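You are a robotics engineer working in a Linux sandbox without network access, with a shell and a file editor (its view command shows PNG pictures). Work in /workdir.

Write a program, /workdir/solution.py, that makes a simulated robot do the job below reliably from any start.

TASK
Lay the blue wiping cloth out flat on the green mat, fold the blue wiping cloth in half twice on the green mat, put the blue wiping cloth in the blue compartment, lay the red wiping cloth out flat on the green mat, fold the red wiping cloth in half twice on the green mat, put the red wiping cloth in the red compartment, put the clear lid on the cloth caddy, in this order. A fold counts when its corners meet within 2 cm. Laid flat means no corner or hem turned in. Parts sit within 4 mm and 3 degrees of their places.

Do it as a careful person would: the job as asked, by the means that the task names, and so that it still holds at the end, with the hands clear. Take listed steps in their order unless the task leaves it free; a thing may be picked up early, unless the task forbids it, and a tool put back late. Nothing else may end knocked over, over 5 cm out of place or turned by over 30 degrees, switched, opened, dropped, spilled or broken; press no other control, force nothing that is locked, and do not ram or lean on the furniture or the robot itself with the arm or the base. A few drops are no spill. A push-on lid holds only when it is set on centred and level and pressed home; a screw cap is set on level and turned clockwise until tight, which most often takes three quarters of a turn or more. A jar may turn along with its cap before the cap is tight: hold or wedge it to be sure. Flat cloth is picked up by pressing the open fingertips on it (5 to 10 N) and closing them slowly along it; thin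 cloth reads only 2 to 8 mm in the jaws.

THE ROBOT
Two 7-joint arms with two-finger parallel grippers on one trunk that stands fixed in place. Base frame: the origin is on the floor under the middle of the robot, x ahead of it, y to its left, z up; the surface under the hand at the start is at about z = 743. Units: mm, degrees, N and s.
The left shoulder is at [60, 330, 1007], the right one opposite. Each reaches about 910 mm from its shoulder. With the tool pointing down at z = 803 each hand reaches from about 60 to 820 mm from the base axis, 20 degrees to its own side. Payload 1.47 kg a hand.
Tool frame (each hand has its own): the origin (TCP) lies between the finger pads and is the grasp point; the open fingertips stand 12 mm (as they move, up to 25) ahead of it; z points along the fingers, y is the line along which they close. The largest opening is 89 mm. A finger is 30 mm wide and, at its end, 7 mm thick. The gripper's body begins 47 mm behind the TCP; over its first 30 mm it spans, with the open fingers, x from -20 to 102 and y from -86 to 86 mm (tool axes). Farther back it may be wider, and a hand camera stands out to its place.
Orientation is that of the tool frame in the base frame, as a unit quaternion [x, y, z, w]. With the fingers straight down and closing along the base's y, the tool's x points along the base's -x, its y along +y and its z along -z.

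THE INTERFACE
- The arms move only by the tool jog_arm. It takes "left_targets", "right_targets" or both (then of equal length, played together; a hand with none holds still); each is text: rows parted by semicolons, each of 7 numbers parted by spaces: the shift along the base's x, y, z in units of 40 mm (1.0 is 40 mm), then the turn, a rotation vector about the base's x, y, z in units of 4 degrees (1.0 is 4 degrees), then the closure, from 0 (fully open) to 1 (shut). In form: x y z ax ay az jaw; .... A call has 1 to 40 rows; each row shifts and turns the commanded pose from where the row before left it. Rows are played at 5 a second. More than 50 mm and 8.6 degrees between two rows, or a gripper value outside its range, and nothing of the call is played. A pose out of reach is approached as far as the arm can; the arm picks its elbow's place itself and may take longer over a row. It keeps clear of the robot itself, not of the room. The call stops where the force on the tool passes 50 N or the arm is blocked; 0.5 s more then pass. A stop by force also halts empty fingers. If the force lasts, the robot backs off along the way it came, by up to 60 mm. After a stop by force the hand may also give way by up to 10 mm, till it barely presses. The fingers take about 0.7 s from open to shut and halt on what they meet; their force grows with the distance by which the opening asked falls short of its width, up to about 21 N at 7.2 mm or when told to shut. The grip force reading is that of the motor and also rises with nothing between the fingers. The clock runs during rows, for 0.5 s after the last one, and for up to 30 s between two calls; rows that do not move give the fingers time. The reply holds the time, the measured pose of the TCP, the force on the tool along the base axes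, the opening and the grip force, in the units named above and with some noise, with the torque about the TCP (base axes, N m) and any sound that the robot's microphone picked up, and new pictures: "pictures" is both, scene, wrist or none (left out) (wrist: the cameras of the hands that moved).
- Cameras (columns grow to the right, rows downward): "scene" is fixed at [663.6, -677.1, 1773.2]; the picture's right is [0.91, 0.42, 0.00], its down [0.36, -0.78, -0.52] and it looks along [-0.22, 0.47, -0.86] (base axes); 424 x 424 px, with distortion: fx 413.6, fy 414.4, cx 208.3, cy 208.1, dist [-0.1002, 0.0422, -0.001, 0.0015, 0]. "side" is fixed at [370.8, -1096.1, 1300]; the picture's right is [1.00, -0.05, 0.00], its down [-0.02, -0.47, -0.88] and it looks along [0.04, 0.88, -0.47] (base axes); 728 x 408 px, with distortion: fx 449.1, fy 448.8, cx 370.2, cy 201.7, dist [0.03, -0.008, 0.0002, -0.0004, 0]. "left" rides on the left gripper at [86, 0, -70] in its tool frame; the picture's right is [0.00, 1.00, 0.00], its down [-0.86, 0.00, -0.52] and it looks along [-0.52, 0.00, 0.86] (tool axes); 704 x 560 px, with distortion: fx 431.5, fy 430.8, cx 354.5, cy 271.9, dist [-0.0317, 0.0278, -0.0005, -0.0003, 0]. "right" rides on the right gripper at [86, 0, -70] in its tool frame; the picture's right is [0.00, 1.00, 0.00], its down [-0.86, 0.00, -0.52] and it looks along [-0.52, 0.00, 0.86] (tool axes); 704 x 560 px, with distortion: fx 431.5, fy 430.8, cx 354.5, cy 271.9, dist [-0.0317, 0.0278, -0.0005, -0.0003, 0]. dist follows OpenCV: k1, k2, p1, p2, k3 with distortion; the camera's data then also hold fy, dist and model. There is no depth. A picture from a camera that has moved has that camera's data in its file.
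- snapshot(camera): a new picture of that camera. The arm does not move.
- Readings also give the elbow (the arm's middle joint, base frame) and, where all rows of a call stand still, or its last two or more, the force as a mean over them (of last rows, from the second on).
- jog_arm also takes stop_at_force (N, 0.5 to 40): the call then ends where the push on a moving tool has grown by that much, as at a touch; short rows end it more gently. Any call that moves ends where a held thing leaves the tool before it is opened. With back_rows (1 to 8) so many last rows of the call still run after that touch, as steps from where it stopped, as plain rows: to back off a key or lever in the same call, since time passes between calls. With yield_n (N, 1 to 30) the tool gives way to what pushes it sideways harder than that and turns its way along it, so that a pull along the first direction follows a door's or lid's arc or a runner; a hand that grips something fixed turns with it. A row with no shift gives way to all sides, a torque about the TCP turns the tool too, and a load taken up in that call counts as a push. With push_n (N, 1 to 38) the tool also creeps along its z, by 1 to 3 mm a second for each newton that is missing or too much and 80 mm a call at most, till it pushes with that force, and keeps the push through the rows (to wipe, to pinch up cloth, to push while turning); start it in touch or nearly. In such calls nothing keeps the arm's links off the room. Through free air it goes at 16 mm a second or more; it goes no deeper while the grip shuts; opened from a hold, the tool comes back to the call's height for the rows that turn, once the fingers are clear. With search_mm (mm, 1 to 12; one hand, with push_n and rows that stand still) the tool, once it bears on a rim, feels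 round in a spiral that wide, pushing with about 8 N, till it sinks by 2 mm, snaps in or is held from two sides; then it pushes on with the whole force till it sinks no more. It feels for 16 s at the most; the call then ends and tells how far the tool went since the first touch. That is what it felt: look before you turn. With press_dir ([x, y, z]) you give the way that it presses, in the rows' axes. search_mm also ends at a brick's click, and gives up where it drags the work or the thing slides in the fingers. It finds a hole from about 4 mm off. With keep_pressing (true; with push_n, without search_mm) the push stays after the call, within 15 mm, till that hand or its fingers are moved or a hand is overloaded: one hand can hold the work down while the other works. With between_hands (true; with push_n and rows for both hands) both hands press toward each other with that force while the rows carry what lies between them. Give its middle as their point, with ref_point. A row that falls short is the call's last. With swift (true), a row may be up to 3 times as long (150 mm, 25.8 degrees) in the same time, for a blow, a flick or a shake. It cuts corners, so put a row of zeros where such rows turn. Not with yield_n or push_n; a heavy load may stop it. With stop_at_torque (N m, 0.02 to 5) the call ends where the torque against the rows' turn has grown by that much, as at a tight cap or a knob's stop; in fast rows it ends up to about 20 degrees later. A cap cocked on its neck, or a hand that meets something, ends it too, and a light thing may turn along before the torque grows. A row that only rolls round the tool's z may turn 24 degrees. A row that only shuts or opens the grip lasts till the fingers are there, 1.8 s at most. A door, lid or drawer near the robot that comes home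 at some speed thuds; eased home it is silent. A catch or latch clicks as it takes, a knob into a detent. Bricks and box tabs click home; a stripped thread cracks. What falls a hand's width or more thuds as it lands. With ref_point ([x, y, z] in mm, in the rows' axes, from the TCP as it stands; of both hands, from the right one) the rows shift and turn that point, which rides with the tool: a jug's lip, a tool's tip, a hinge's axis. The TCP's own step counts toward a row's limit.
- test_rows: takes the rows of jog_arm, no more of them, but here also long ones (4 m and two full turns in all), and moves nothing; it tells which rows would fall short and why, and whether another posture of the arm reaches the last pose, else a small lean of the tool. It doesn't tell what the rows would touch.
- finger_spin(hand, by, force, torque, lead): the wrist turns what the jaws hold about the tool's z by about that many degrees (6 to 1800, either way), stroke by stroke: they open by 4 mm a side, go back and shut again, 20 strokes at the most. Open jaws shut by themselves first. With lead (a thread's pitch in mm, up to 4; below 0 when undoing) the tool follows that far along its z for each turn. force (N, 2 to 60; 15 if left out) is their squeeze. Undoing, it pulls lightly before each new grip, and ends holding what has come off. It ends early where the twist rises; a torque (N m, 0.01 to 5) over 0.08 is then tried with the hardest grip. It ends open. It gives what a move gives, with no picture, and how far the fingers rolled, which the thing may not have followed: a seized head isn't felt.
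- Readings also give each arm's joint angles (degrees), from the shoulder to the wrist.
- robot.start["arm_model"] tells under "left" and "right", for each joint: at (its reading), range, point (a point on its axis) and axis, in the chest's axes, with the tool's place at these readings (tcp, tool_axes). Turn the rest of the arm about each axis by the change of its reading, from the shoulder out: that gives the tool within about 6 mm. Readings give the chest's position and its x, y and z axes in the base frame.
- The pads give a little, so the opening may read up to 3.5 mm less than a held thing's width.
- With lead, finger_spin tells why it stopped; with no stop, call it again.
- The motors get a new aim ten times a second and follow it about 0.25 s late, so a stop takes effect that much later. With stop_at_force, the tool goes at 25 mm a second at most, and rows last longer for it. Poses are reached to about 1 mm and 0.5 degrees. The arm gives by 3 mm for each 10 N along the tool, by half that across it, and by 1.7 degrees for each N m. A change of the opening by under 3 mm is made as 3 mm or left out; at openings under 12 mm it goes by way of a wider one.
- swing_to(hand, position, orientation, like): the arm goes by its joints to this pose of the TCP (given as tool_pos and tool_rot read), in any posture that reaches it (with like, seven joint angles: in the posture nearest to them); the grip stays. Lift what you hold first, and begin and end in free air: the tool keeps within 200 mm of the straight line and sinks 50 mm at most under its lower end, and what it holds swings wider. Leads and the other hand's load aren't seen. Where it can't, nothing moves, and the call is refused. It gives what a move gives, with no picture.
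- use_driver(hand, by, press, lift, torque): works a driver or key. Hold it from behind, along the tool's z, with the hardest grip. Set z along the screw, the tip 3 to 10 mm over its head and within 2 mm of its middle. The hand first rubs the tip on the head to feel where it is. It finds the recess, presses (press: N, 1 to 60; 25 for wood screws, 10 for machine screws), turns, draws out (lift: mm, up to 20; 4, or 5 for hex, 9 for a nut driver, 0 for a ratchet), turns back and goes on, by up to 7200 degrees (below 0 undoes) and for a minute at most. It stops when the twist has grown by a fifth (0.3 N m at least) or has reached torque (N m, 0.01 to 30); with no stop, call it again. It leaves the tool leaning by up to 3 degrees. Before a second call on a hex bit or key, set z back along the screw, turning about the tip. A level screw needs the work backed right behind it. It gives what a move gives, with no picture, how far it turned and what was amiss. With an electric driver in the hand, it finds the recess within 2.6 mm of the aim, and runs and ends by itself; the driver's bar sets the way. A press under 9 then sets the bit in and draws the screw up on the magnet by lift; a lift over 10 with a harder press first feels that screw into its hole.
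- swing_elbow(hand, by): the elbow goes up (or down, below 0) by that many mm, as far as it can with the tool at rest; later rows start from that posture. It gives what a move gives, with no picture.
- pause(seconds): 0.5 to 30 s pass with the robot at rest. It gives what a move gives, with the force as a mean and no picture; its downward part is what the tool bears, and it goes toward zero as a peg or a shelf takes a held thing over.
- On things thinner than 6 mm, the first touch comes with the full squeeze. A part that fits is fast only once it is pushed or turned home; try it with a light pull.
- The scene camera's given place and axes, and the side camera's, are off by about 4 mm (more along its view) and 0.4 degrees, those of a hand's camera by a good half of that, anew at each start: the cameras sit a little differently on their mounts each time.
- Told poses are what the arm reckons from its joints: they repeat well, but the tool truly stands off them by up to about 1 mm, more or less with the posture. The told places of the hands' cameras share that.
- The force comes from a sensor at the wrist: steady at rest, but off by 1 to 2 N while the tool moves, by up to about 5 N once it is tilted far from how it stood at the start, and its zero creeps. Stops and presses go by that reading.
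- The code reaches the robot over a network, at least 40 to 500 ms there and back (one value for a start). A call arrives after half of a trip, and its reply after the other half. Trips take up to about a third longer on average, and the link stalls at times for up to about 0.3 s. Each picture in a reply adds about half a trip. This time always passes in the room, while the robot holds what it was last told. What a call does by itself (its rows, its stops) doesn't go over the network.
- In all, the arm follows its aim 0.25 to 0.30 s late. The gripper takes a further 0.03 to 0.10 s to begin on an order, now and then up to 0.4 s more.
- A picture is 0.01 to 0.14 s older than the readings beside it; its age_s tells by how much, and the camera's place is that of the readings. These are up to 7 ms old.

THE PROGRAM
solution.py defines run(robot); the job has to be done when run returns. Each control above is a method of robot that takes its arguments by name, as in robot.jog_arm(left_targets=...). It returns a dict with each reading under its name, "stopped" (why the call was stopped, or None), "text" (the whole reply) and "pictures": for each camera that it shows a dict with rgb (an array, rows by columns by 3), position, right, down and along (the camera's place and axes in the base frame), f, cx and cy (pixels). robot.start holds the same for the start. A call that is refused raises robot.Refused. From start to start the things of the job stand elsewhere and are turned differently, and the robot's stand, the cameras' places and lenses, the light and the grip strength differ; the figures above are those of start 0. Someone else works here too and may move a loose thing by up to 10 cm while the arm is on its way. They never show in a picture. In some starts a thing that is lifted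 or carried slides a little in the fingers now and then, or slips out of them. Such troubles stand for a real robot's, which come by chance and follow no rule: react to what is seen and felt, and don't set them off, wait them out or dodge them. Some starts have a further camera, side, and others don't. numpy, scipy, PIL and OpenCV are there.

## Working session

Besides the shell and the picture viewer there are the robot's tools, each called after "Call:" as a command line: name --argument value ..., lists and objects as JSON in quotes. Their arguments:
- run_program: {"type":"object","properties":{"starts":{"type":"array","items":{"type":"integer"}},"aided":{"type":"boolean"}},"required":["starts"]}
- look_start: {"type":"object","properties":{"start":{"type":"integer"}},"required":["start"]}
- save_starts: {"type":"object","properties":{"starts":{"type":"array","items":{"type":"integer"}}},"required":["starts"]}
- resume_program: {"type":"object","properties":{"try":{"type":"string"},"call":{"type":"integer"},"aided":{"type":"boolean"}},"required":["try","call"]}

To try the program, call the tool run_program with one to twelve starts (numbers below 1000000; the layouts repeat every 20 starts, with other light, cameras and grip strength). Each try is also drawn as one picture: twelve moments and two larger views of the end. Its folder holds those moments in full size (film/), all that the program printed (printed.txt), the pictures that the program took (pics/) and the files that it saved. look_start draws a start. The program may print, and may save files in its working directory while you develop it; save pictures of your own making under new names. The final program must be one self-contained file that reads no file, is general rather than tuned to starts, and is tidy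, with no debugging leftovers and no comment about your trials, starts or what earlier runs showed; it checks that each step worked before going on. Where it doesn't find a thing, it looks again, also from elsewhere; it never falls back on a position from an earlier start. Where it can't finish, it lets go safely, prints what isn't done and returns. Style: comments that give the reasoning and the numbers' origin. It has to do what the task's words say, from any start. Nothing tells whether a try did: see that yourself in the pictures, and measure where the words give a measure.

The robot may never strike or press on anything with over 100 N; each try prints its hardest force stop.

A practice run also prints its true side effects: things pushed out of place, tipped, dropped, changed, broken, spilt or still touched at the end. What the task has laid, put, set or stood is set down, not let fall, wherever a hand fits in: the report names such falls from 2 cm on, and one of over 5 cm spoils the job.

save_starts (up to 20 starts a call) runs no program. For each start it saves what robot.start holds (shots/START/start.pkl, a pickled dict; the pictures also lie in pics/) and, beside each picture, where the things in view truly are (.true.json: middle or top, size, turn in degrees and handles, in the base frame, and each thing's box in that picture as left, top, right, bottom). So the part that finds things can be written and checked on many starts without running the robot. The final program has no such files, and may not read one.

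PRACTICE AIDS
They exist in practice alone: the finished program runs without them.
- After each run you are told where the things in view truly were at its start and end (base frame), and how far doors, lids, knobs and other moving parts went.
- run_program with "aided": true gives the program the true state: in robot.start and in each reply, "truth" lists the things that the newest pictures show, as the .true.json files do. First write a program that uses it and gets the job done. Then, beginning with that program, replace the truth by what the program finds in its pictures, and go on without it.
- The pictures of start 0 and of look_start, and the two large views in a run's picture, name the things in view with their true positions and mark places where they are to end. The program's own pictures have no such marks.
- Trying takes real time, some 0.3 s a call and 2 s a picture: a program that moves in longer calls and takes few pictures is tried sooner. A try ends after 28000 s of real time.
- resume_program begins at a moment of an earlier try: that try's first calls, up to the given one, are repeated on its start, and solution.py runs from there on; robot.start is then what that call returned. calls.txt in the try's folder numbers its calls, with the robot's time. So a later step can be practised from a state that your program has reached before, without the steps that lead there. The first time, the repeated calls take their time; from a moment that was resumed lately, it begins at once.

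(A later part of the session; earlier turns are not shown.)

```bash
cd /workdir; cat src/d_job.py
```

```text
# ---------------------------------------------------------------- the job

LOOK_YAW = {"left": 90.0, "right": -150.0}
V = dict(lean=0.0, shallow=5.0, taut=0.0, step=24.0, bias=0.0, w=60.0, out=2.0, press=10.0, back=0.0, pull=3.5, wipe=4.0,
         spread=5.0, draw=10.0, land=4.0, w1=36.0, tilt=0.0, slide=0.0, pace=9.0, deep=35.0, anchor=1.0)
OPEN = 0.72 * SEEN ** 2  # ridges and a pleat cover up a quarter at most; more is a flap


class Job:
    def __init__(self, robot):
        self.robot = robot
        self.arms = Arms(robot)
        self.hands = Handling(self.arms)
        self.mat = None
        self.places = {}

    # ---- looking

    def aside(self, hand):
        """Where a hand waits outside the other's view of the mat."""
        return pose((self.mat[0] - 60, self.mat[1] + 380 * OUTWARD[hand]), 900, self.arms.pose[hand][3], 40.0)

    def make_room(self, hand):
        """Send the other hand aside if it is not there yet."""
        goal = self.aside(OTHER[hand])
        if length((goal - self.arms.pose[OTHER[hand]])[:3]) > 20:
            self.arms.travel({OTHER[hand]: goal})

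    def look(self, hand, xy, height=420.0, alone=False, yaw=None):
        """A top view round xy. The other hand steps aside unless this one moves `alone`."""
        goals = {hand: look_pose(xy, height, LOOK_YAW[hand] if yaw is None else yaw)}
        if not alone:
            goals[OTHER[hand]] = self.aside(OTHER[hand])
        self.arms.travel(goals)
        return TopView(self.arms.picture(hand), xy)

    def mat_from(self, hand, yaw):
        view = self.look(hand, self.mat, yaw=yaw)
        return view.patches(colour_mask(view.rgb, "green"), 15000)[0]

    def find_mat(self):
        guess = np.array([480.0, 0.0])
        views = [TopView(shot, guess, (400, 500)) for shot in self.robot.start["pictures"].values()]
        seen = [p for v in views for p in v.patches(colour_mask(v.rgb, "green"), 15000)]
        self.mat = max(seen, key=lambda p: p.area).centre if seen else guess
        for _ in range(3):
            first, guess = self.mat_from("right", -85.0), self.mat
            self.mat, _, self.mat_size = first.box()
            if length(self.mat - guess) < 40:
                break
        # A camera's error on its mount turns with the hand: looks from two sides tell it from the mat's place.
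        mats = first, self.mat_from("right", -205.0), self.mat_from("left", 100.0)
        axes = [np.array([m.view.shot["right"], m.view.shot["down"]])[:, :2].T for m in mats]
        error = np.linalg.solve(axes[0] - axes[1], mats[0].box()[0] - mats[1].box()[0])
        self.mat = self.mat - axes[0] @ error
        self.arms.camera_error = {"right": error, "left": np.linalg.solve(axes[2], mats[2].box()[0] - self.mat)}
        print("mats", [(m.box()[0].round(1), m.box()[2].round(1)) for m in mats])
        # The cloth is worked on a little toward the robot, where both hands reach all of it.
        self.middle = self.mat + [-12.0, np.clip(-0.1 * self.mat[1], -8, 8)]
        self.caddy = self.mat + [0, -300]

    def cloth_in(self, view, colour):
        found = [p for p in view.cloths(colour) if p.area > 6000 and p.centre[1] > self.mat[1] - 200
                 and p.centre[0] > self.mat[0] - 260]
        return min(found, key=lambda p: length(p.centre - self.mat), default=None)

    def find_cloth(self, colour):
        place = self.places.get(colour, self.mat + [0, 300])
        for _ in range(3):
            hand = "left" if place[1] > self.mat[1] + 120 else "right"
            cloth = self.cloth_in(self.look(hand, place), colour)
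            if cloth is None:
                raise Trouble("the %s cloth is not in view" % colour)
            off, place = length(cloth.centre - place), cloth.centre
            centred = off < 150
            self.places[colour] = place
            if cloth.whole and centred or off < 30:
                break
        return cloth

    def held_cloth(self, colour, hand, xy):
        cloth = self.cloth_in(self.look(hand, xy, 380.0, alone=True), colour)
        if cloth is None:
            raise Trouble("the %s cloth is not where it was laid" % colour)
        return cloth

    # ---- laying flat

    def floor(self, xy):
        return MAT_Z if (abs(xy - self.mat) < self.mat_size / 2 + 15).all() else TABLE_Z

    def corner_hold(self, hand, cloth, corner, edge):
        """Place and yaw for a pinch at a corner, its ridge along the edge that leaves by `edge`.

        26 mm in from that edge, the outer fingertip just stands on the hem. As in a pair
        of hands, the left hand has its camera over the edge, the right one away from it.
        """
        side = corner.ahead + corner.behind
        inward = across(edge) * np.sign(across(edge) @ side)
        spot = cloth.foothold(corner.place + 20 * edge + 28 * inward, edge, 36.0)
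        return spot, yaw_along(hand, OUTWARD[hand] * edge)

    def next_hold(self, hand, cloth):
        """The best corner for this hand while the other one holds on, or None."""
        arms, options = self.arms, []
        held = arms.pose[OTHER[hand]][:2]
        for corner in cloth.corners():
            toward = unit(held - corner.place)
            for edge in (corner.ahead, corner.behind):
                spot, yaw = self.corner_hold(hand, cloth, corner, edge)
                # A corner that lies in line with the hands is the one that was just let go.
                fresh = self.released is None or length(spot - self.released) > 70
                if fresh and arms.reaches(hand, spot) and all(
                        arms.gap({hand: pose(spot, MAT_Z + up, yaw, 36.0)}) > 8 for up in (0, 35, 70, 100)):
                    options.append((corner.doubt - edge @ toward + abs(yaw - PAIR_YAW[hand]) / 90, spot, yaw))
        return min(options, key=lambda o: o[0])[1:] if options else None

    def trail(self, colour, cloth):
        """Lift a heap by its best corner in the left hand and draw it out long over the mat."""
        arms, hands = self.arms, self.hands
        corners = [c for c in cloth.corners() if arms.reaches("left", c.place + 33 * c.inward)]
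        if not corners:
            raise Trouble("no corner of the %s cloth is within reach" % colour)
        corner = min(corners, key=lambda c: c.doubt)
        self.make_room("left")
        edge = max((corner.ahead, corner.behind), key=lambda e: abs(e[1]))
        spot = self.corner_hold("left", cloth, corner, edge)[0]
        hands.pinch({"left": (spot, yaw_for("left", edge, 90.0))}, floor=self.floor(spot))
        self.places[colour] = self.middle
        held, spot = arms.pose["left"], self.mat + [0, 40]
        side_look = pose(spot - [45, 250], MAT_Z + 160, -100.0, 89.0, 85.0)
        arms.move({"left": [changed(held, z=MAT_Z + 200), pose(spot, MAT_Z + 375, PAIR_YAW["left"])]})
        arms.move({"right": [changed(side_look, pitch=50.0), side_look]})
        hands.check_holds(["left"])
        drop = hanging_length(arms.picture("right"), arms.tip("left"), colour, self.mat)
        way, lane = ramp(drop, 18), self.mat + [-90, -160]
        arms.move({"left": pose(lane, MAT_Z + way[0][1] + CLEAR, PAIR_YAW["left"]),
                   "right": pose(lane - [0, 330], MAT_Z + 240, -120.0, 89.0, LOOK_PITCH)}, hold=2)
        hands.lay(["left"], (0, 1), way, land=8.0, step=34.0)
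        return self.held_cloth(colour, "right", arms.pose["left"][:2] - [0, 250])

    def lay_pair(self, way, points, span, yaws=None, step=34.0):
        """Lay a cloth from both hands so that it would lie in the middle of the mat."""
        # The way begins no nearer than 185 mm, where the hands would meet the arms' feet.
        start = max(self.middle[0] + (80 - points[-1][0]) * way, 185.0)
        self.hands.carry_pair(np.array([start, self.middle[1]]), MAT_Z + points[0][1] + CLEAR, span, yaws)
        self.hands.lay(HANDS, (way, 0), points, step=step)

    def unfurl(self, colour, cloth):
        """Open a heap so that a hem lies free.

        Drawn out by one corner, it ends in the opposite one. Laid down from these two it is
        a triangle, whose tip is a third corner; from that and its neighbour it falls open.
        """
        arms, hands = self.arms, self.hands
        cloth, self.released = self.trail(colour, cloth), None
        for hand, way in (("right", 1), ("left", -1), ("right", 1)):
            hold = self.next_hold(hand, cloth)
            if hold is None:
                break
            try:
                hands.pinch({hand: hold}, press=4.5, floor=self.floor(hold[0]))
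            except Trouble:
                if arms.pose[hand][6] > 0 or arms.width(hand) >= HELD:
                    raise
                hold = self.next_hold(hand, self.held_cloth(colour, hand, hold[0] + 0.2 * (hold[0] - arms.pose[OTHER[hand]][:2])))
                if hold is None:
                    break
                hands.pinch({hand: hold}, 44.0, 8.0, self.floor(hold[0]))
            span = hands.stretch()
            print("span %.0f" % span)
            if span < 150:
                raise Trouble("the hands hold the cloth too near together")
            # Pinches at the ends of an edge are 230 apart, those across the cloth 290 or more.
            diagonal = span > 255
            self.lay_pair(way, ramp(172, 24) if diagonal else ramp(DROP - 14, 16), span, PAIR_YAW)
            if not diagonal:
                break
            free = OTHER[hand]
            self.released = arms.pose[free][:2]
            hands.let_go([free])
            arms.raise_elbows([hand])
            cloth = self.held_cloth(colour, free, self.middle + [-20 * way, 40 * OUTWARD[free]])
        hands.let_go([h for h in HANDS if arms.pose[h][6] == 0])

    def hem_holds(self, cloth):
        """The best two pinches on one hem, and the side (1 far, -1 near) that it has to go to."""
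        arms, options = self.arms, []
        for doubt, first, last in cloth.hems():
            edge = unit(last - first)
            spots = [cloth.foothold(end + 22 * s * edge + 30 * across(edge), edge, 36.0, 40)
                     for end, s in ((first, 1), (last, -1))]
            # The cloth has to trail on the side that it lies on now, or the held hem turns over.
            for way in (1, -1):
                spot = dict(zip(("right", "left"), spots[::way]))
                turn = np.degrees(np.arctan2(*(way * edge)))
                if abs(turn) > 105 or not all(arms.reaches(h, spot[h]) for h in HANDS):
                    continue
                for rank, ends in enumerate(((90, -270), (90, -90), (270, -90), (270, -270))):
                    yaws = {h: end - turn for h, end in zip(HANDS, ends)}
                    if (all(YAW_RANGE[h][0] <= yaws[h] <= YAW_RANGE[h][1] for h in HANDS)
                            and arms.gap({h: pose(spot[h], MAT_Z, yaws[h], 36.0) for h in HANDS}) > 10):
                        options.append((doubt + abs(turn) / 45 + rank / 4, {h: (spot[h], yaws[h]) for h in HANDS}, way))
        return min(options, key=lambda o: o[0])[1:] if options else (None, None)

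    def lay_by_hem(self, holds, way):
        """Take a hem by both ends and lay the cloth down anew; the rest falls open."""
        self.hands.pinch(holds, press=5.0, floor=min(self.floor(xy) for xy, _ in holds.values()))
        self.lay_pair(way, ramp(DROP, 9), length(holds["left"][0] - holds["right"][0]) - 1, step=26.0)
        self.hands.spread(HANDS, (way, 0))

    def smooth(self, cloth, way):
        """Stroke out the pleat that the pinches have left along the hem on side `way`."""
        centre, axis, size = cloth.box()
        for hand in HANDS:
            out, side = way * axis, OUTWARD[hand] * across(axis)
            reach_out, reach_side = (cloth.outline - centre) @ out, (cloth.outline - centre) @ side
            wide = reach_side[reach_out > size[0] / 2 - 70].max()
            lane = reach_out[abs(reach_side - wide + 22) < 8]
            if (lane > 0).any() and (lane < 0).any():
                far, near = np.median(lane[lane > 0]), np.median(lane[lane < 0])
                # The stroke is as long as that side is short; beyond that the fingertips slip.
                short = SEEN - (far - near)
                if short > 6:
                    start = centre + (far - 11) * out + (wide - 21) * side
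                    self.hands.stroke(hand, start, min(short + 6, 70) * out, start - 165 * out - 25 * side)

    def on_mat(self, cloth):
        return bool((abs(cloth.outline - self.mat) < self.mat_size / 2 + 3).all())

    def is_flat(self, cloth):
        sides, cut, dent = cloth.measures()
        return cloth.whole and self.on_mat(cloth) and sides.min() > SEEN - 13 and cut < 11 and dent < 14

    def lay_flat(self, colour):
        cloth, misses = self.find_cloth(colour), 0
        for _ in range(8):
            if self.is_flat(cloth):
                return cloth
            holds, way = self.hem_holds(cloth)
            if holds is None or misses > 1:
                self.unfurl(colour, cloth)
                cloth, misses = self.find_cloth(colour), 0
                continue
            self.lay_by_hem(holds, way)
            self.places[colour] = self.middle
            cloth = self.find_cloth(colour)
            misses += cloth.area < OPEN
            for _ in range(2):
                if cloth.area > OPEN and not self.is_flat(cloth):
                    area = cloth.area
                    self.smooth(cloth, way)
                    cloth = self.find_cloth(colour)
                    if cloth.area < area + 0.01 * SEEN ** 2:
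                        break
        if not self.is_flat(cloth):
            raise Trouble("the %s cloth does not come flat" % colour)
        return cloth

    # ---- folding

    def fold_first(self, cloth):
        """Lift the cloth along its middle line, so that the halves hang together, and lay it down."""
        hands = self.hands
        ends = cloth.square()
        left, right = (ends[0] + ends[1]) / 2, (ends[2] + ends[3]) / 2
        line = unit(right - left)
        left, right = (cloth.halfway(p, line) + V["bias"] * across(line) for p in (left + 23 * line, right - 23 * line))
        line = unit(right - left)
        hands.pinch({"left": (left, yaw_along("left", line)), "right": (right, yaw_along("right", line))}, V["w1"], 7.0)
        points = ramp(SIDE / 2 - V["w1"] / 2 + 8, 10, V["shallow"])
        end = np.clip(500, self.mat[0] - 25, self.mat[0] + 55)
        hands.carry_pair(np.array([end - points[-1][0], self.middle[1]]), MAT_Z + points[0][1] + CLEAR,
                         length(right - left) + V["taut"], lean=V["lean"])
        hands.lay(HANDS, (1, 0), points, land=V["land"] + V["lean"] / 6, step=V["step"], back=V["back"])
        hands.slip_off(HANDS, (1, 0))

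    def lay_packet(self, places, drop):
        """Lay the halves that hang from the hands (hand -> x, yaw, pitch) down toward the caddy."""
        arms, hands, points = self.arms, self.hands, ramp(drop, 13, V["shallow"])
        ways, start = {}, self.mat[1] + points[-1][0] - 60
        for h, (x, yaw, pitch) in places.items():
            top = pose((x, start), MAT_Z + points[0][1] + CLEAR, yaw, 0.0, pitch)
            ways[h] = [changed(arms.pose[h], z=top[2]), changed(top, roll=roll_for(yaw, (0, -1), V["lean"]))]
        arms.move(ways, 32.0, hold=3)
        hands.check_holds(places)
        low = max(abs(p[2]) for p in places.values()) / 4 + V["lean"] / 6
        hands.lay(places, (0, -1), points, land=V["land"] + low, step=V["step"], back=V["back"])

    def fold_second(self, cloth):
        """The same across the strip. The hands lean apart to find room so close together."""
        arms, hands = self.arms, self.hands
        ends = cloth.square()
        far, near = (ends[1] + ends[2]) / 2, (ends[0] + ends[3]) / 2
        line = unit(far - near)
        far, near = (cloth.halfway(p, line) + V["bias"] * across(line) for p in (far - 29 * line, near + 27 * line))
        line, middle, half = unit(far - near), (far + near) / 2, length(far - near) / 2
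        # The far end goes to the hand whose shoulder is nearer.
        side = dict(zip(HANDS, (1, -1) if self.mat[1] > 20 else (-1, 1)))
        pitch = {h: -20.0 - s * V["tilt"] for h, s in side.items()}
        holds = {h: (middle + s * half * line, yaw_along(h, s * line)) for h, s in side.items()}
        arms.travel({h: pose(xy + 70 * side[h] * line, TRAVEL_Z, yaw, V["w"], pitch[h]) for h, (xy, yaw) in holds.items()})
        hands.pinch(holds, V["w"], V["press"], MAT_Z + 1, pitch, slide=V["slide"] * across(line), pace=V["pace"])
        self.lay_packet({h: (middle[0] + s * (half + V["taut"] / 2), yaw_along(h, (s, 0)), -25.0) for h, s in side.items()},
                        SIDE / 2 - V["w"] / 2 + 12)
        hands.slip_off(HANDS, (0, -1))
        arms.move({h: changed(arms.pose[h], (60 * s, 0, 30)) for h, s in side.items()})

    def take_packet(self, cloth):
        """Pinch all layers at the last fold; returns how far the packet will hang."""
        ends = cloth.square()
        back, hem = (ends[2] + ends[3]) / 2, (ends[0] + ends[1]) / 2
        line = unit(ends[2] - ends[3])
        self.make_room("right")
        yaw, opening = yaw_along("right", line), V["deep"] + V["out"]
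        self.hands.pinch({"right": (back + (opening / 2 - V["out"]) * across(line), yaw)},
                         opening, V["press"], MAT_Z + 2, slide=V["anchor"] * across(line), pace=6.0)
        return length(hem - back) - V["deep"]

    def relay(self, cloth):
        tail = self.take_packet(cloth)
        self.lay_packet({"right": (cloth.centre[0], -180.0, 0.0)}, tail + 8)
        self.hands.slip_off(["right"], (0, -1))

    # ---- stowing

    def find_compartment(self, colour):
        """Centre of a compartment's coloured floor, seen from straight above."""
        place = self.mat + [-95 if colour == "blue" else 85, -305]
        for _ in range(3):
            view = self.look("right", place, 330.0)
            floors = [p for p in view.patches(colour_mask(view.rgb, colour), 15000) if length(p.centre - place) < 180]
            if not floors:
                raise Trouble("the %s compartment is not in view" % colour)
            off, place = length(floors[0].box()[0] - place), floors[0].box()[0]
            if off < 40:
                return place
        return place

    def stow(self, cloth, place):
        """Take the packet by its last fold and draw it over the rim into the compartment."""
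        arms, hands = self.arms, self.hands
        tail = self.take_packet(cloth)
        wall, end = place + [0, 88], tail + 14
        way = [pose(wall - [0, u], MAT_Z + z, -180.0) for u, z in
               ((-55, tail + 35), (0, tail + 12), (0.4 * tail, 46 + 0.35 * tail), (0.8 * tail, 60),
                (end - 6, 42), (end + 4, 24), (end + 4, 11))]
        arms.move({"right": [changed(arms.pose["right"], z=way[0][2]), way[0]]}, 30.0, hold=1)
        hands.check_holds(["right"])
        arms.move({"right": way[1:]}, 16.0)
        hands.check_holds(["right"])
        arms.move({"right": [changed(way[-1], (0, -u, up), opening=20.0) for u, up in ((1, 0), (3, 1), (12, 6), (14, 30), (10, 110))]})

    # ---- the lid

    def locate(self, name, place, finder):
        """What `finder` tells of a rigid thing. Two looks from opposite sides cancel the camera's error."""
        self.make_room("right")
        for shift, height in (((0, 0), 350), ((0, 0), 480), ((130, -60), 480), ((-90, -60), 480), ((0, 120), 480)):
            finds, aim = [], place + shift
            for _ in range(5):
                # The first look is from the side that the wrist is turned to already.
                yaw = -270.0 if (self.arms.pose["right"][3] < -180) != bool(finds) else -90.0
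                self.arms.travel({"right": look_pose(aim, height, yaw)})
                found = finder(self.arms.picture("right"), aim)
                if found is None:
                    break
                centred = height == 350 and length(found[:2] - aim) < (18 if finds else 45)
                finds, aim, height = finds + [found] if centred else [], found[:2], 350
                if len(finds) == 2:
                    return np.mean(finds, 0)
        raise Trouble("the %s is not to be found" % name)

    def feel_down(self, p, lowest):
        """Go down from the pose p to the first touch; returns the fingertips' height there."""
        self.arms.travel({"right": p})
        if not self.arms.move({"right": changed(p, z=lowest)}, 5.0, stop_at_force=4.0):
            return lowest
        return self.arms.tip("right")[2] + tip_shortfall(p[6])

    def take_lid(self, lid, foot):
        """Grip the knob as deep as the lid allows; the lid's foot is no higher than `foot`."""
        arms = self.arms
        # The fingers close along the lid's length, so that its long ends cannot dip.
        above = pose(lid, foot + 46, lid[2] - 90, 60.0, lid[3])
        top = self.feel_down(above, TABLE_Z)
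        # Shutting fingers grow longer, so the tips are set 2 mm over the lid as they will be then.
        arms.move({"right": [changed(above, z=top + 2), changed(above, z=top + 2, opening=0.0)]}, hold=3)
        print('grip', top, arms.width('right'))
        if abs(arms.width("right") - KNOB) > 4:
            raise Trouble("the knob is not in the fingers")

    def set_lid(self, place, foot):
        """Carry the lid low to a place (x, y, turn) and set it down with its foot at that height."""
        arms = self.arms
        held = arms.pose["right"]
        # 16 mm over the rim leave room for a lid that sinks in the fingers.
        over = pose(place, max(RIM_Z + 28, held[2] + 20), place[2] - 90)
        arms.move({"right": [changed(held, z=over[2]), over]}, 30.0, hold=1)
        if abs(arms.width("right") - KNOB) > 4:
            raise Trouble("the lid has slipped")
        over = changed(over, (*(place[:2] - arms.tip("right")[:2]), 0))
        arms.move({"right": changed(over, z=foot + PLATE - 6)}, 3.0, stop_at_force=4.0)
        print('touch', (arms.tip('right') - [*place[:2], foot + PLATE + 2]).round(1))
        self.release_lid()

    def release_lid(self):
        p = changed(self.arms.pose["right"], z=self.arms.tip("right")[2], opening=60.0)
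        self.arms.move({"right": [p, p, p, changed(p, (0, 0, 45))]})

    def jiggle_lid(self, caddy):
        """Push the knob 4 mm each way between loose fingers: the lip drops in as it passes its seat."""
        for turn in (caddy[2], caddy[2] - 90):
            over = pose(caddy, RIM_Z + 50, turn - 90, 60.0)
            self.feel_down(over, RIM_Z + PLATE + 4)
            loose = changed(self.arms.pose["right"], opening=KNOB + 5)
            way = [changed(loose, (*(u * heading(turn)), 0)) for u in (0, 0, 6.5, 6.5, -6.5, -6.5, 0)]
            self.arms.move({"right": way + [changed(loose, opening=60.0), over]}, 4.5)

    def lid_is_home(self, caddy):
        """A lid that is not in its seat has its lip on the rim, 7 mm higher, at one of two opposite corners."""
        corner = 150 * heading(caddy[2]) + 60 * across(heading(caddy[2]))
        tops = [self.feel_down(pose(caddy[:2] + s * corner, RIM_Z + 18, caddy[2] - 90), RIM_Z - 3) for s in (1, -1)]
        self.arms.shift(["right"], z=TRAVEL_Z + 10)
        print('tops', tops)
        return all(abs(top - SEAT_Z - PLATE) < 3 for top in tops)

    def close_caddy(self):
        place, spare = self.caddy[:2] + [40, -240], None
        for _ in range(7):
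            lid = self.locate("lid", place, lid_in)
            print('lid', lid.round(1), _thing(self.arms, 'clear lid'))
            try:
                if spare is not None and (abs(lid[:2] - self.caddy[:2]) < LID - 5).all():
                    # It lies wrong on the caddy, or leans on it: back to the table, to begin anew.
                    self.take_lid(lid, RIM_Z)
                    self.set_lid(spare, TABLE_Z)
                else:
                    spare = lid if spare is None else spare
                    self.caddy = self.locate("caddy", self.caddy[:2], caddy_in)
                    self.take_lid(lid, TABLE_Z)
                    self.set_lid(self.caddy, SEAT_Z)
                    for _ in range(2):
                        if self.lid_is_home(self.caddy):
                            return
                        self.jiggle_lid(self.caddy)
                    if self.lid_is_home(self.caddy):
                        return
            except Trouble:
                fail()
                self.release_lid()
            place = self.arms.pose["right"][:2].copy()
        raise Trouble("the lid is not on the caddy")

    def recover(self):
        """Set down what the hands hold, over the mat, and open them."""
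        arms = self.arms
        holding = [h for h in HANDS if arms.pose[h][6] == 0 and arms.width(h) >= HELD]
        for h in set(HANDS) - set(holding):
            if arms.pose[h][2] < TRAVEL_Z - 15:
                self.hands.let_go([h])
            arms.travel({h: self.aside(h)})
        if holding:
            here = np.mean([arms.pose[h][:3] for h in holding], 0)
            # Going down on a slope draws the cloth out long instead of heaping it up.
            shift = self.middle - here[:2]
            shift += unit(shift) * np.clip(here[2] - MAT_Z - length(shift), 0, 100)
            arms.move({h: changed(arms.pose[h], (*shift, 0), z=MAT_Z + 14, roll=0.0) for h in holding}, 30.0)
            self.hands.let_go(holding)


def hanging_length(shot, top, colour, mat):
    """How far a cloth hangs below the point `top`, in a picture from the side."""
    sideways = unit(np.cross([0, 0, 1], top - shot["position"]))
    down, aside = np.mgrid[0:top[2] - MAT_Z, -130:131].astype(float)
    points = top + aside[..., None] * sideways - down[..., None] * np.array([0, 0, 1.0])
    rgb = cv2.remap(shot["rgb"], project(shot, points).astype(np.float32), None, cv2.INTER_LINEAR)
    # Only the table round the mat counts as background: beyond it stand other coloured things.
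    sight = points - shot["position"]
    behind = shot["position"] + sight * ((MAT_Z - shot["position"][2]) / np.minimum(sight[..., 2:], -1))
    clear = (behind[..., 0] > mat[0] - 225) & (np.linalg.norm(behind[..., :2] - mat, axis=-1) < 640)
    mask = cv2.morphologyEx((colour_mask(rgb, colour) & clear).astype(np.uint8), cv2.MORPH_OPEN, disc(3))
    count, _, stats, _ = cv2.connectedComponentsWithStats(cv2.morphologyEx(mask, cv2.MORPH_CLOSE, disc(11)))
    if count < 2:
        return 200.0  # it ends above that background, and no cloth hangs much shorter
    part = stats[1 + np.argmax(stats[1:, cv2.CC_STAT_AREA])]
    return float(part[cv2.CC_STAT_TOP] + part[cv2.CC_STAT_HEIGHT]) + 4  # the pale hem goes unseen
```

```bash
cd /workdir; cat dev/log.py; cat dev/t8.py; cat dev/mk.sh dev/dry.py dev/mock.py dev/r2.py dev/show.py
```

```text
# ---- dev logging (not part of the final program)
import pickle, time, traceback, builtins
def print(*a, **k):
    with open('log.txt', 'a') as f: builtins.print(*a, **k, file=f)
LOG = dict(n=0, t0=time.time(), colour='blue')
def _thing(arms, name):
    return next((t for t in (arms.reading.get('truth') or []) if t['name'] == name), None)
def _cloth(arms):
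    return _thing(arms, LOG['colour'] + ' wiping cloth')
def say(arms, *a):
    t = _cloth(arms)
    print('%3.0fs' % arms.reading['time_s'], *a, *([] if t is None or 'own_corners' not in t else [' '.join('%d,%d,%d' % (k[0], k[1], k[2] - 743) for k in t['own_corners']), t.get('lies_open')]))
_picture = Arms.picture
def picture(self, camera):
    shot = _picture(self, camera); LOG['n'] += 1
    pickle.dump((shot, _cloth(self), {h: self.tip(h) for h in HANDS}, LOG['colour'], self.reading.get('truth')), open('k_%02d.pkl' % LOG['n'], 'wb'))
    say(self, 'pic', LOG['n'], camera)
    return shot
Arms.picture = picture
_pinch = Handling.pinch
def pinch(self, holds, *a, **k):
    LOG['pinch'] = holds
    pickle.dump(holds, open('p_%02d.pkl' % LOG['n'], 'wb'))
    try: _pinch(self, holds, *a, **k)
    finally: print('     pinch', *['%s %s y%.0f w%.1f' % (h[0], np.round(v[0]).astype(int).tolist(), v[1], self.arms.width(h)) for h, v in holds.items()], 'F', LOG.get('F'))
Handling.pinch = pinch
_touch = Handling.touch
def touch(self, holds, *a, **k):
    r = _touch(self, holds, *a, **k); LOG['F'] = [(float(self.arms.force(h)[2]), round(float(self.arms.tip(h)[2]) - 743, 1)) for h in holds]; return r
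Handling.touch = touch

def fail():
    print(''.join(traceback.format_exc().splitlines(True)[-4:]), end='')

_init = Arms.__init__
def init(self, robot):
    class R:
        def __getattr__(_, name):
            f = getattr(robot, name)
            if name not in ('jog_arm', 'swing_elbow'): return f
            def g(**k):
                t = time.time(); r = f(**k)
                open('times.txt', 'a').write('%s %.1f sim %.1f real %.1f %s\n' % (name, r['time_s'], r['time_s'] - self.reading['time_s'], time.time() - t, r['stopped'] or ''))
                return r
            return g
    _init(self, R())
Arms.__init__ = init
print('clock', time.strftime('%H:%M:%S'))

def shape(tag, cloth):
    q = cloth.square()
    print('     %s box %s area %.3f short %s' % (tag, cloth.box()[2].round(), cloth.area / SIDE ** 2, [int(np.linalg.norm(cloth.outline - k, axis=1).min()) for k in q]))

import os, random, itertools
def own(arms):
    t = _cloth(arms)
    return None if t is None or 'own_corners' not in t else np.array(t['own_corners'], float)
def pairs(arms):
    "lower minus upper, for the best pairing"
    k = own(arms)
    if k is None: return []
    best = min((((0, 1), (2, 3)), ((0, 3), (1, 2))), key=lambda q: sum(length(k[a] - k[b]) for a, b in q))
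    best = sorted(best, key=lambda ab: -k[list(ab), 1].mean())
    return [(k[a] - k[b]) * (1 if k[a][2] < k[b][2] else -1) for a, b in best]
def spread(arms):
    k = own(arms)
    return 999 if k is None else max(length(a - b) for a, b in itertools.combinations(k, 2))
def meas(c):
    s, cut, dent = c.measures()
    return 'sides %s cut %.0f dent %.0f skew %.0f area %.3f at %s %+.0f' % (s.round().astype(int).tolist(), cut, dent, c.skew(), c.area / SEEN ** 2, c.centre.round().astype(int).tolist(), np.degrees(np.arcsin(c.box()[1][1])))
def traced(cls, name, after=None):
    f = getattr(cls, name)
    def g(self, *a, **k):
        if after is None: say(self.arms, '>>', name)
        r = f(self, *a, **k)
        if after: after(self, name, r)
        return r
    setattr(cls, name, g)
for n in ('unfurl', 'smooth', 'fold_first', 'fold_second', 'stow', 'recover'): traced(Job, n)
traced(Job, 'find_cloth', lambda s, n, r: print('     seen', meas(r)))
traced(Job, 'lay_by_hem', lambda s, n, r: say(s.arms, '<< lay_by_hem'))
traced(Job, 'hem_holds', lambda s, n, r: print('     hem way', r[1]))
def _tips(s): return ' '.join('%s(%d,%d,%d)w%.1f' % (h[0], *(s.arms.tip(h) - [0, 0, 743]), s.arms.width(h)) for h in HANDS if s.arms.pose[h][6] == 0)
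_lay = Handling.lay
def lay(self, *a, **k):
    say(self.arms, '   hang', _tips(self)); _lay(self, *a, **k); say(self.arms, '   laid', _tips(self))
Handling.lay = lay
_move = Arms.move
class Late(BaseException): pass
def move(self, ways, *a, **k):
    if time.time() - LOG['t0'] > LOG.get('cap', 1e9): raise Late
    try: return _move(self, ways, *a, **k)
    except FellShort:
        print('SHORT', {h: (ints(np.atleast_2d(w)[-1]), ints(self.pose[h]), ints(self.reading[h + '_joint angles'])) for h, w in ways.items()}, [ints(self.reading[h + '_elbow']) for h in HANDS]); raise
Arms.move = move
def vary(**choices):
    V.update({k: random.choice(v) for k, v in choices.items()})
    return ' '.join('%s=%g' % (k, V[k]) for k in choices)
def ints(v): return np.round(v).astype(int).tolist()

import json
REC = {}
def rec(kind, **k):
    with open('rec.jsonl', 'a') as f: f.write(json.dumps(dict(kind=kind, **k), default=lambda o: np.round(o, 1).tolist()) + '\n')
def snap(arms, tag):
    REC[tag] = dict(k=own(arms), tips={h: [*arms.tip(h), arms.width(h)] for h in HANDS if arms.pose[h][6] == 0}, t=arms.reading['time_s'], open=(_cloth(arms) or {}).get('lies_open'))
def lay(self, hands, way, points, land=2.0, step=28.0, back=12.0):
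    arms, way = self.arms, np.asarray(way, float)
    say(arms, '   hang', _tips(self)); snap(arms, 'hang'); REC['pinch'] = LOG['pinch']; REC['F'] = LOG['F']
    end = points[-1][0]; at = {h: arms.pose[h].copy() for h in hands}
    go = lambda pts: arms.move({h: [changed(at[h], (*(u * way), 0), z=MAT_Z + z) for u, z in pts] for h in hands}, step)
    rest = [(end - back / 3, 22), (end - back * 2 / 3, max(16, land + 4)), (end - back, land + 2), (end - back, land)]
    if LOG.get('split'):
        go(points); snap(arms, 'ramp'); go(rest)
    else: go(points + rest)
    self.check_holds(hands); say(arms, '   laid', _tips(self)); snap(arms, 'laid')
Handling.lay = lay
_corners = Patch.corners
def corners(self):
    found = _corners(self); k = own(LOG['arms'])
    if k is not None and self.area < OPEN:
        for c in found: c.doubt += 7 * (np.linalg.norm(k[:, :2] - c.place, axis=1).min() > 14)
    return found
Patch.corners = corners
def is_flat(self, cloth):
    sides, cut, dent = cloth.measures()
    return cloth.whole and self.on_mat(cloth) and sides.min() > SEEN - 26 and cut < 12 and dent < 14 and abs(cloth.skew()) < 15 and abs(cloth.box()[1][1]) < 0.25 and LOG.get('hemmed')
Job.is_flat = is_flat
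_lbh = Job.lay_by_hem
def lay_by_hem(self, holds, way):
    v = vary(spread=[3, 6, 9], draw=[5, 10, 20]); REC.clear(); snap(self.arms, 'before')
    _lbh(self, holds, way); snap(self.arms, 'after'); LOG['hemmed'] = True
    rec('hem', V=V, way=way, pic=LOG['n'] + 1, **REC); print('H', v, REC['after']['open'])
Job.lay_by_hem = lay_by_hem
_unwind = Arms.unwind
def unwind(self, hand):
    q, t = ints(self.reading[hand + '_joint angles']), self.reading['time_s']; _unwind(self, hand)
    print('UNWIND', hand, q, ints(self.reading[hand + '_joint angles']), '%.1f s' % (self.reading['time_s'] - t), ints(self.pose[hand]), self.reading['stopped'])
Arms.unwind = unwind
def trial(job, kind, f, cloth, c):
    REC.clear(); snap(job.arms, 'before'); n = LOG['n']; LOG['kind'] = kind
    try: f(cloth)
    finally: LOG['kind'] = None
    snap(job.arms, 'after'); job.places[c] = job.mat; cloth = job.find_cloth(c)
    rec(kind, V=V, pic0=n, pic=LOG['n'], q={h: job.arms.reading[h + '_joint angles'] for h in HANDS}, **REC)
    return cloth
_lp = Job.lay_packet
def lay_packet(self, places, drop):
    _lp(self, places, drop)
    if LOG['kind'] == 'f2':
        for _ in range(2):
            rec('f2lay', V=V, pic0=LOG['n'], pic=LOG['n'], **REC)
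            vary(lean=[0, 20, 35], shallow=[2.5, 5], land=[2, 8, 14], step=[14, 24, 40])
            _lp(self, places, drop)
Job.lay_packet = lay_packet
def grip():
    return vary(deep=[24, 32, 40, 50], out=[3, 8], anchor=[1, 1, 0.5, 0], press=[8, 14])
def run(robot):
    job = Job(robot); arms = LOG['arms'] = job.arms; random.seed(os.urandom(8)); print(os.getcwd())
    LOG['cap'] = 2800
    job.find_mat(); print('mat', job.mat.round(1), _thing(arms, 'green mat')['top'], arms.camera_error)
    try:
      for c in ('blue', 'red'):
        LOG['colour'] = c
        while True:
            try:
                LOG['hemmed'] = False
                cloth = job.lay_flat(c); say(arms, 'FLAT', (cloth.square().mean(0) - own(arms)[:, :2].mean(0)).round(1), 'skew %.0f' % cloth.skew())
                v = vary(lean=[20, 35], shallow=[3], taut=[0, 3], step=[24], bias=[0], land=[4, 10])
                cloth = trial(job, 'f1', job.fold_first, cloth, c)
                p = pairs(arms); print('R1', v, [ints(q) for q in p], meas(cloth))
                if max(map(length, p)) > 36: continue
                v = vary(lean=[0, 20, 35], shallow=[2.5, 5], w=[54, 60, 70, 80], press=[8, 13, 20], taut=[0, 3], bias=[0, 2], land=[2, 8], tilt=[0, 0, 20], pace=[9, 4])
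                cloth = trial(job, 'f2', job.fold_second, cloth, c)
                print('R2', v, '%.0f' % spread(arms), ints(own(arms) - own(arms).mean(0)), meas(cloth))
                for _ in range(2):
                    if spread(arms) > 55: break
                    v = grip() + ' ' + vary(lean=[0, 0, 20], shallow=[3], land=[6], step=[24])
                    cloth = trial(job, 'relay', job.relay, cloth, c)
                    print('RR', v, '%.0f' % spread(arms), ints(own(arms) - own(arms).mean(0)), meas(cloth))
                if spread(arms) > 45 or c == 'red' and time.time() - LOG['t0'] < 2000: continue
                v = grip(); REC.clear(); snap(arms, 'before'); n = LOG['n']
                place = job.find_compartment(c)
                job.stow(cloth, place); job.look('right', place, 330.0); snap(arms, 'after')
                rec('stow', V=V, pic0=n, pic=LOG['n'], place=place, **REC)
                print('R3', v, '%.0f' % spread(arms), ints(own(arms) - own(arms).mean(0)), ints(place))
                break
            except Trouble:
                fail()
                try: job.recover()
                except Exception: fail(); raise Late
            except Exception:
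                fail(); raise Late
    except Late: print('LATE')
    print('real %.0f' % (time.time() - LOG['t0']))
#!/bin/bash
cd /workdir; cat src/*.py "$@" > solution.py; python3 -m py_compile solution.py
import sys, glob, pickle, traceback, os
sys.path.insert(0, '/workdir/dev'); from mock import Mock
exec(''.join(open(f).read() for f in sorted(glob.glob('/workdir/src/*.py'))))
if os.environ.get('DEV'):
    os.makedirs('/tmp/dry', exist_ok=True); sys.argv[2:] = [os.path.abspath(f) for f in sys.argv[2:]]
    _src = ''.join(open(f).read() for f in os.environ['DEV'].split()); os.chdir('/tmp/dry'); _print = print; exec(_src); _dprint = print
import builtins
def load(f):
    shot, t, tips, col, T = pickle.load(open(f, 'rb'))
    rob = Mock(); rob.r['truth'] = rob.start['truth'] = T; job = Job(rob); rob.shot = shot
    if os.environ.get('DEV'): LOG['arms'] = job.arms; LOG['colour'] = col
    s = f.split('_start')[1].split('/')[0]
    import json
    job.mat = np.array(next(x for x in json.load(open('/workdir/shots/%d/pics/000_scene.true.json' % (int(s) % 20)))['things'] if x['name'] == 'green mat')['top'][:2])
    job.mat_size = np.array([380., 350]); job.middle = job.mat + [-12.0, np.clip(-0.1 * job.mat[1], -8, 8)]
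    job.look('right', job.mat)
    return job, job.cloth_in(TopView(shot, job.mat), col), t
if __name__ == '__main__':
  for f in sys.argv[2:]:
    job, cloth, t = load(f)
    try:
        t0 = job.arms.reading['time_s']
        exec(sys.argv[1]); builtins.print(f[-24:], 'ok %.0fs' % (job.arms.reading['time_s'] - t0))
    except Exception: builtins.print(f[-24:], ''.join(traceback.format_exc().splitlines(True)[-4:]))
"""Offline stand-in: integrates rows, has a floor, hands out stored pictures."""
import pickle, glob, numpy as np
from scipy.spatial.transform import Rotation as Ro
class Mock:
    class Refused(Exception): pass
    def __init__(s, start=0):
        s.start = pickle.load(open('/workdir/shots/%d/start.pkl' % start, 'rb')); s.r = {k: v for k, v in s.start.items() if k != 'pictures'}
        s.p = {h: np.array(s.r[h + '_tool_pos']) for h in ('left', 'right')}; s.R = {h: Ro.from_quat(s.r[h + '_tool_rot']) for h in s.p}
        s.yaw = dict.fromkeys(s.p, 0.0); s.shot = None; s.floor = 745.0
    def jog_arm(s, **k):
        n = 0
        for h in s.p:
            if h + '_targets' not in k: continue
            rows = np.array([[float(v) for v in r.split()] for r in k[h + '_targets'].split(';')]); n = len(rows)
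            assert n <= 40 and np.isfinite(rows).all()
            for r in rows:
                assert np.linalg.norm(r[:3]) * 40 <= 50 and 0 <= r[6] <= 1 and (np.linalg.norm(r[3:6]) * 4 <= 8.6 or not r[:5].any()), r
                s.p[h] = s.p[h] + r[:3] * 40; s.R[h] = Ro.from_rotvec(r[3:6] * 4, degrees=True) * s.R[h]; s.yaw[h] += r[5] * 4
            w = max(89 * (1 - rows[-1][6]), 2.0); A = s.R[h].as_matrix()
            tip = s.p[h][2] + A[2, 2] * (np.sqrt(55 ** 2 - (w / 2 - 9) ** 2) - 30) - 15 * abs(A[2, 0])
            f = max(0, s.floor - tip) / 0.33
            s.r.update({h + '_tool_pos': list(s.p[h] + [0, 0, f * 0.33]), h + '_tool_rot': list(s.R[h].as_quat()), h + '_grip_width': w, h + '_contact_force': [0, 0, f],
                        h + '_joint angles': [0] * 6 + [(1 if h == 'left' else -1) * s.yaw[h] - 135]})
        s.r['time_s'] += 0.2 * n + 0.7
        return dict(s.r, stopped=None)
    def swing_elbow(s, **k): return dict(s.r, stopped=None)
    pause = swing_elbow
    def snapshot(s, camera): return dict(s.r, pictures={camera: s.shot})
    def swing_to(s, hand, position, orientation, like):
        s.p[hand] = np.array(position); s.R[hand] = Ro.from_quat(orientation); s.yaw[hand] = 0.0
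        s.r.update({hand + '_tool_pos': list(position), hand + '_tool_rot': list(orientation), hand + '_joint angles': list(like)})
        return dict(s.r, stopped=None)
import sys,glob,json,numpy as np
np.set_printoptions(linewidth=200,suppress=True)
def unit(v): return v/np.linalg.norm(v)
I=lambda v:np.round(v).astype(int).tolist()
for f in sorted(sum([glob.glob('/workdir/runs/%s_*/rec.jsonl'%r) for r in sys.argv[1:]],[])):
    for l in open(f):
        r=json.loads(l)
        if r['kind']=='f1':
            k0=np.array(r['before']['k']); c=k0.mean(0)
            names=[('F' if p[0]>c[0] else 'N')+('L' if p[1]>c[1] else 'R') for p in k0]
            o=[names.index(n) for n in ('NR','FR','FL','NL')]   # after fold 2, bottom to top: NR(top of strip..)
        if r['kind'] not in ('f2','f2lay','relay','stow'): continue
        V=r['V']; K={s:np.array(r[s]['k'])[o] for s in ('before','hang','ramp','laid','after') if s in r}
        print(f.split('/')[-2][4:], r['kind'], 'k%d-%d'%(r['pic0'],r['pic']), ' '.join('%s=%g'%(n,V[n]) for n in (('lean','shallow','step','land','w','press','bias','tilt','pace','taut') if r['kind'][:2]=='f2' else ('lean','deep','out','anchor','press'))), 'F',r.get('F'))
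        k=K['before']
        if r['kind'][:2]=='f2':
            print('    pinch off', [(h[0],I(np.array(p[0])-k[:,:2].mean(0)),round(p[1])) for h,p in r['pinch'].items()], 'before', I(k-k.mean(0)))
        for s in K:
            T=r[s]['tips']
            if T and s not in ('before','after'):
                t=np.mean([v[:3] for v in T.values()],0)
                print('    %-6s w%s z%d'%(s,[v[3] for v in T.values()],t[2]-743), I(K[s]-t))
            else: print('    %-6s'%s, I(K[s]-K[s].mean(0)), 'spread %.0f'%max(np.linalg.norm(a-b) for a in K[s] for b in K[s]))
import sys, pickle, glob, os
exec(''.join(open(f).read() for f in sorted(glob.glob('/workdir/src/*.py'))))
ims = []; sz = int(sys.argv[2]); R = int(os.environ.get('R', 230))
for f in sys.argv[3:]:
    shot, t, tips, col, _ = pickle.load(open(f, 'rb'))
    if shot['along'][2] > -0.8:
        im = cv2.resize(shot['rgb'][:, 72:632, ::-1], (sz, sz), interpolation=cv2.INTER_AREA)
    else:
        c = shot['position'][:2] + shot['along'][:2] * (743 - shot['position'][2]) / shot['along'][2]
        v = TopView(shot, c); Ps = v.cloths(col)
        P = min(Ps, key=lambda p: length(p.centre - c)) if Ps else None
        if P is not None: c = (P.outline.min(0) + P.outline.max(0)) / 2
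        v = TopView(shot, c, (R, R)); Ps = v.cloths(col)
        im = v.rgb[:, :, ::-1].copy(); im[v.seen == 0] //= 3
        px = lambda p: (int(round(p[1] - v.origin[1])), int(round(p[0] - v.origin[0])))
        if t and 'own_corners' in t:
            for k in t['own_corners']: cv2.circle(im, px(k), 7, (0, 255, 255), 1)
        if Ps and not os.environ.get('PLAIN'):
            P = min(Ps, key=lambda p: length(p.centre - c))
            for k in P.corners(): cv2.putText(im, '%.1f' % k.doubt, px(k.place - 22 * k.inward + [4, -12]), 0, 0.6, (0, 0, 0), 2)
        g = f.replace('k_', 'p_')
        if os.path.exists(g):
            for h, (xy, yaw) in pickle.load(open(g, 'rb')).items():
                r = np.array([np.cos(np.radians(yaw)), np.sin(np.radians(yaw))])
                for s in (1, -1): cv2.line(im, px(xy + s * 21 * across(r) - 15 * r), px(xy + s * 21 * across(r) + 15 * r), (255, 0, 255), 3)
        im = cv2.resize(im, (sz, sz), interpolation=cv2.INTER_AREA)
    cv2.putText(im, f.split('/')[-2].replace('_start', ' s') + ' ' + f[-6:-4] + (' %.2f' % t['lies_open'] if t and 'lies_open' in t else ''), (4, 14), 0, 0.45, (0, 255, 255), 1)
    ims.append(im)
cols = int(sys.argv[1])
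while len(ims) % cols: ims.append(np.zeros_like(ims[0]))
cv2.imwrite('/workdir/t.png', np.vstack([np.hstack(ims[i:i + cols]) for i in range(0, len(ims), cols)]))
```

```bash
cd /workdir; for s in 0 2 5 8 10 13 14 17; do echo == $s; grep -E "^mat |FLAT|^R1|^R2|>> fold" runs/028_start$s/log.txt | head -8 | cut -c1-220; done; head -30 runs/028_start5/calls.txt | cut -c1-200; ls runs/028_start5 | head -80
```

```text
== 0
mat [439.   45.4] [439.0, 45.0, 743.0] {'right': array([ 3.21872715, -2.25876454]), 'left': array([-2.34360577,  1.754814  ])}
155s FLAT [0.7 0.2] skew 2 311,180,1 310,-96,1 582,-96,1 575,176,1 0.97
155s >> fold_first 311,180,1 310,-96,1 582,-96,1 575,176,1 0.97
R1 lean=35 shallow=3 taut=3 step=24 bias=0 land=4 [[3, -4, -1], [-1, -2, -2]] sides [142, 283, 141, 283] cut 4 dent 3 skew 4 area 0.512 at [442, 41] +0
177s >> fold_second 373,179,7 374,-96,3 373,-98,1 376,175,6 0.5
R2 lean=20 shallow=2.5 w=70 press=13 taut=3 bias=0 land=2 tilt=0 pace=4 40 [[-15, -2, 0], [6, -23, -1], [10, 17, -1], [-1, 7, 2]] sides [144, 141, 140, 148] cut 15 dent 11 skew 11 area 0.261 at [435, 10] +6
539s FLAT [-1.   1.5] skew 7 567,-103,3 564,172,1 298,176,1 297,-97,8 0.98
539s >> fold_first 567,-103,3 564,172,1 298,176,1 297,-97,8 0.98
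== 2
mat [440.3  44.3] [439.0, 45.0, 743.0] {'right': array([0.18726193, 0.83721087]), 'left': array([-2.47335252, -1.27862889])}
236s FLAT [ 5.4 -2.5] skew -11 302,-102,3 568,-75,1 563,185,1 293,171,1 0.93
236s >> fold_first 302,-102,3 568,-75,1 563,185,1 293,171,1 0.93
R1 lean=20 shallow=3 taut=3 step=24 bias=0 land=10 [[-11, -6, 0], [-14, -25, -3]] sides [137, 275, 139, 283] cut 6 dent 5 skew 2 area 0.494 at [443, 39] +0
259s >> fold_second 374,-99,11 388,-74,14 383,181,1 372,175,1 0.5
== 5
mat [438.7 -55.6] [439.0, -55.0, 743.0] {'right': array([0.66130928, 0.46460546]), 'left': array([-2.73603849,  1.14504343])}
133s FLAT [-1.  -3.1] skew -2 304,90,1 312,-183,1 571,-186,1 571,87,1 0.97
133s >> fold_first 304,90,1 312,-183,1 571,-186,1 571,87,1 0.97
R1 lean=35 shallow=3 taut=0 step=24 bias=0 land=10 [[6, 2, -2], [-17, -6, -1]] sides [142, 283, 139, 281] cut 4 dent 3 skew 0 area 0.506 at [444, -49] -0
158s >> fold_second 373,88,3 393,-181,2 376,-187,1 379,90,1 0.51
343s FLAT [-1.8 -0.6] skew -2 576,64,1 542,-201,12 293,-183,1 311,89,1 0.94
343s >> fold_first 576,64,1 542,-201,12 293,-183,1 311,89,1 0.94
R1 lean=20 shallow=3 taut=0 step=24 bias=0 land=10 [[3, 6, -1], [1, 6, -2]] sides [142, 285, 141, 278] cut 5 dent 4 skew -4 area 0.506 at [445, -51] -0
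== 8
mat [438.5  93.9] [439.0, 95.0, 743.0] {'right': array([-2.00085036, -1.78733466]), 'left': array([3.0276641 , 2.67730978])}
242s FLAT [ 0.6 -0.6] skew -14 303,-58,1 305,215,3 574,223,2 570,-52,1 0.97
242s >> fold_first 303,-58,1 305,215,3 574,223,2 570,-52,1 0.97
R1 lean=35 shallow=3 taut=0 step=24 bias=0 land=10 [[4, 11, -4], [6, 6, -1]] sides [136, 272, 140, 281] cut 4 dent 3 skew 1 area 0.488 at [443, 86] -1
266s >> fold_second 374,-53,2 378,218,5 382,229,1 380,-47,1 0.52
== 10
mat [438.2  45.5] [439.0, 45.0, 743.0] {'right': array([1.40220692, 0.6173563 ]), 'left': array([-2.53166173,  0.31421995])}
118s FLAT [-1.6  0.7] skew 1 336,196,2 313,-78,3 573,-101,1 599,173,1 0.97
118s >> fold_first 336,196,2 313,-78,3 573,-101,1 599,173,1 0.97
R1 lean=20 shallow=3 taut=3 step=24 bias=0 land=4 [[10, 2, -3], [10, 3, -2]] sides [139, 277, 136, 278] cut 5 dent 4 skew 2 area 0.489 at [444, 39] +3
144s >> fold_second 370,171,4 390,-105,4 400,-102,2 380,173,1 0.5
== 13
mat [439.   43.8] [439.0, 45.0, 743.0] {'right': array([-0.46176794, -0.73434451]), 'left': array([2.56548052, 1.44248834])}
271s FLAT [-1.2 -0.8] skew -8 348,207,11 331,-39,8 584,-80,2 615,188,1 0.96
271s >> fold_first 348,207,11 331,-39,8 584,-80,2 615,188,1 0.96
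R1 lean=35 shallow=3 taut=0 step=24 bias=0 land=10 [[3, 10, -11], [-13, -15, -10]] sides [140, 283, 142, 272] cut 5 dent 7 skew -7 area 0.501 at [446, 39] -1
296s >> fold_second 379,168,15 391,-80,11 378,-95,1 382,178,4 0.5
R2 lean=0 shallow=2.5 w=54 press=8 taut=3 bias=2 land=8 tilt=0 pace=9 40 [[-7, 2, 8], [8, -22, -4], [-13, 1, 0], [11, 18, -2]] sides [148, 142, 141, 151] cut 12 dent 12 skew -1 area 0.271 at [444, 23] -0
== 14
mat [439.8  -5.9] [439.0, -5.0, 743.0] {'right': array([ 0.98672429, -2.90515519]), 'left': array([2.21751953, 3.33484048])}
114s FLAT [ 3.4 -0.8] skew -8 314,-146,6 318,121,1 586,131,1 586,-144,1 0.97
114s >> fold_first 314,-146,6 318,121,1 586,131,1 586,-144,1 0.97
R1 lean=35 shallow=3 taut=0 step=24 bias=0 land=10 [[13, 8, -2], [11, 3, -4]] sides [140, 282, 141, 279] cut 8 dent 6 skew -2 area 0.504 at [446, -5] +0
138s >> fold_second 374,-142,6 375,127,3 388,135,1 385,-139,2 0.53
== 17
mat [489.4  95.8] [489.0, 95.0, 743.0] {'right': array([1.52073996, 0.95803675]), 'left': array([-0.27283988, -1.89628032])}
120s FLAT [0.1 2. ] skew 2 357,-54,5 625,-64,1 635,206,1 363,215,1 0.97
120s >> fold_first 357,-54,5 625,-64,1 635,206,1 363,215,1 0.97
R1 lean=35 shallow=3 taut=3 step=24 bias=0 land=10 [[0, 1, -2], [-3, 0, -5]] sides [137, 275, 137, 274] cut 5 dent 3 skew -2 area 0.480 at [454, 87] +0
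146s >> fold_second 388,-51,6 385,-51,1 384,222,1 384,221,3 0.5
R2 lean=35 shallow=5 w=54 press=13 taut=0 bias=2 land=2 tilt=0 pace=9 48 [[-10, -5, -3], [19, 23, 0], [1, -2, 2], [-9, -16, 2]] sides [133, 146, 143, 157] cut 17 dent 14 skew -3 area 0.270 at [453, 84] +0
507s FLAT [-1.4  1.7] skew -5 347,226,1 613,219,2 601,-56,1 335,-45,1 0.97
507s >> fold_first 347,226,1 613,219,2 601,-56,1 335,-45,1 0.97
1 3.8 s jog_arm
2 4.1 s snapshot
3 8.3 s jog_arm
4 8.7 s snapshot
5 15.3 s swing_to
6 18.0 s jog_arm
7 21.7 s jog_arm
8 22.0 s snapshot
9 24.6 s jog_arm
10 25.1 s snapshot
11 27.8 s jog_arm
12 29.9 s jog_arm
13 32.6 s jog_arm
14 36.0 s jog_arm
15 41.0 s jog_arm
16 41.3 s snapshot
17 44.4 s jog_arm
18 50.1 s jog_arm
19 53.6 s jog_arm
20 53.9 s snapshot
21 57.9 s jog_arm
22 59.4 s jog_arm
23 62.0 s jog_arm
24 65.1 s jog_arm
25 68.4 s jog_arm
26 73.1 s jog_arm
27 75.2 s jog_arm
28 76.8 s swing_elbow
29 78.9 s jog_arm
30 79.2 s snapshot
calls.txt
film
film.png
k_01.pkl
k_02.pkl
k_03.pkl
k_04.pkl
k_05.pkl
k_06.pkl
k_07.pkl
k_08.pkl
k_09.pkl
k_10.pkl
k_11.pkl
k_12.pkl
k_13.pkl
k_14.pkl
k_15.pkl
k_16.pkl
k_17.pkl
k_18.pkl
k_19.pkl
k_20.pkl
k_21.pkl
k_22.pkl
k_23.pkl
k_24.pkl
k_25.pkl
k_26.pkl
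k_27.pkl
k_28.pkl
k_29.pkl
k_30.pkl
k_31.pkl
k_32.pkl
k_33.pkl
log.txt
p_04.pkl
p_06.pkl
p_07.pkl
p_08.pkl
p_09.pkl
p_10.pkl
p_11.pkl
p_14.pkl
p_16.pkl
p_17.pkl
p_18.pkl
p_19.pkl
p_20.pkl
p_21.pkl
p_23.pkl
p_25.pkl
p_27.pkl
p_28.pkl
p_29.pkl
p_31.pkl
p_33.pkl
pics
printed.txt
rec.jsonl
solution.py
times.txt
```

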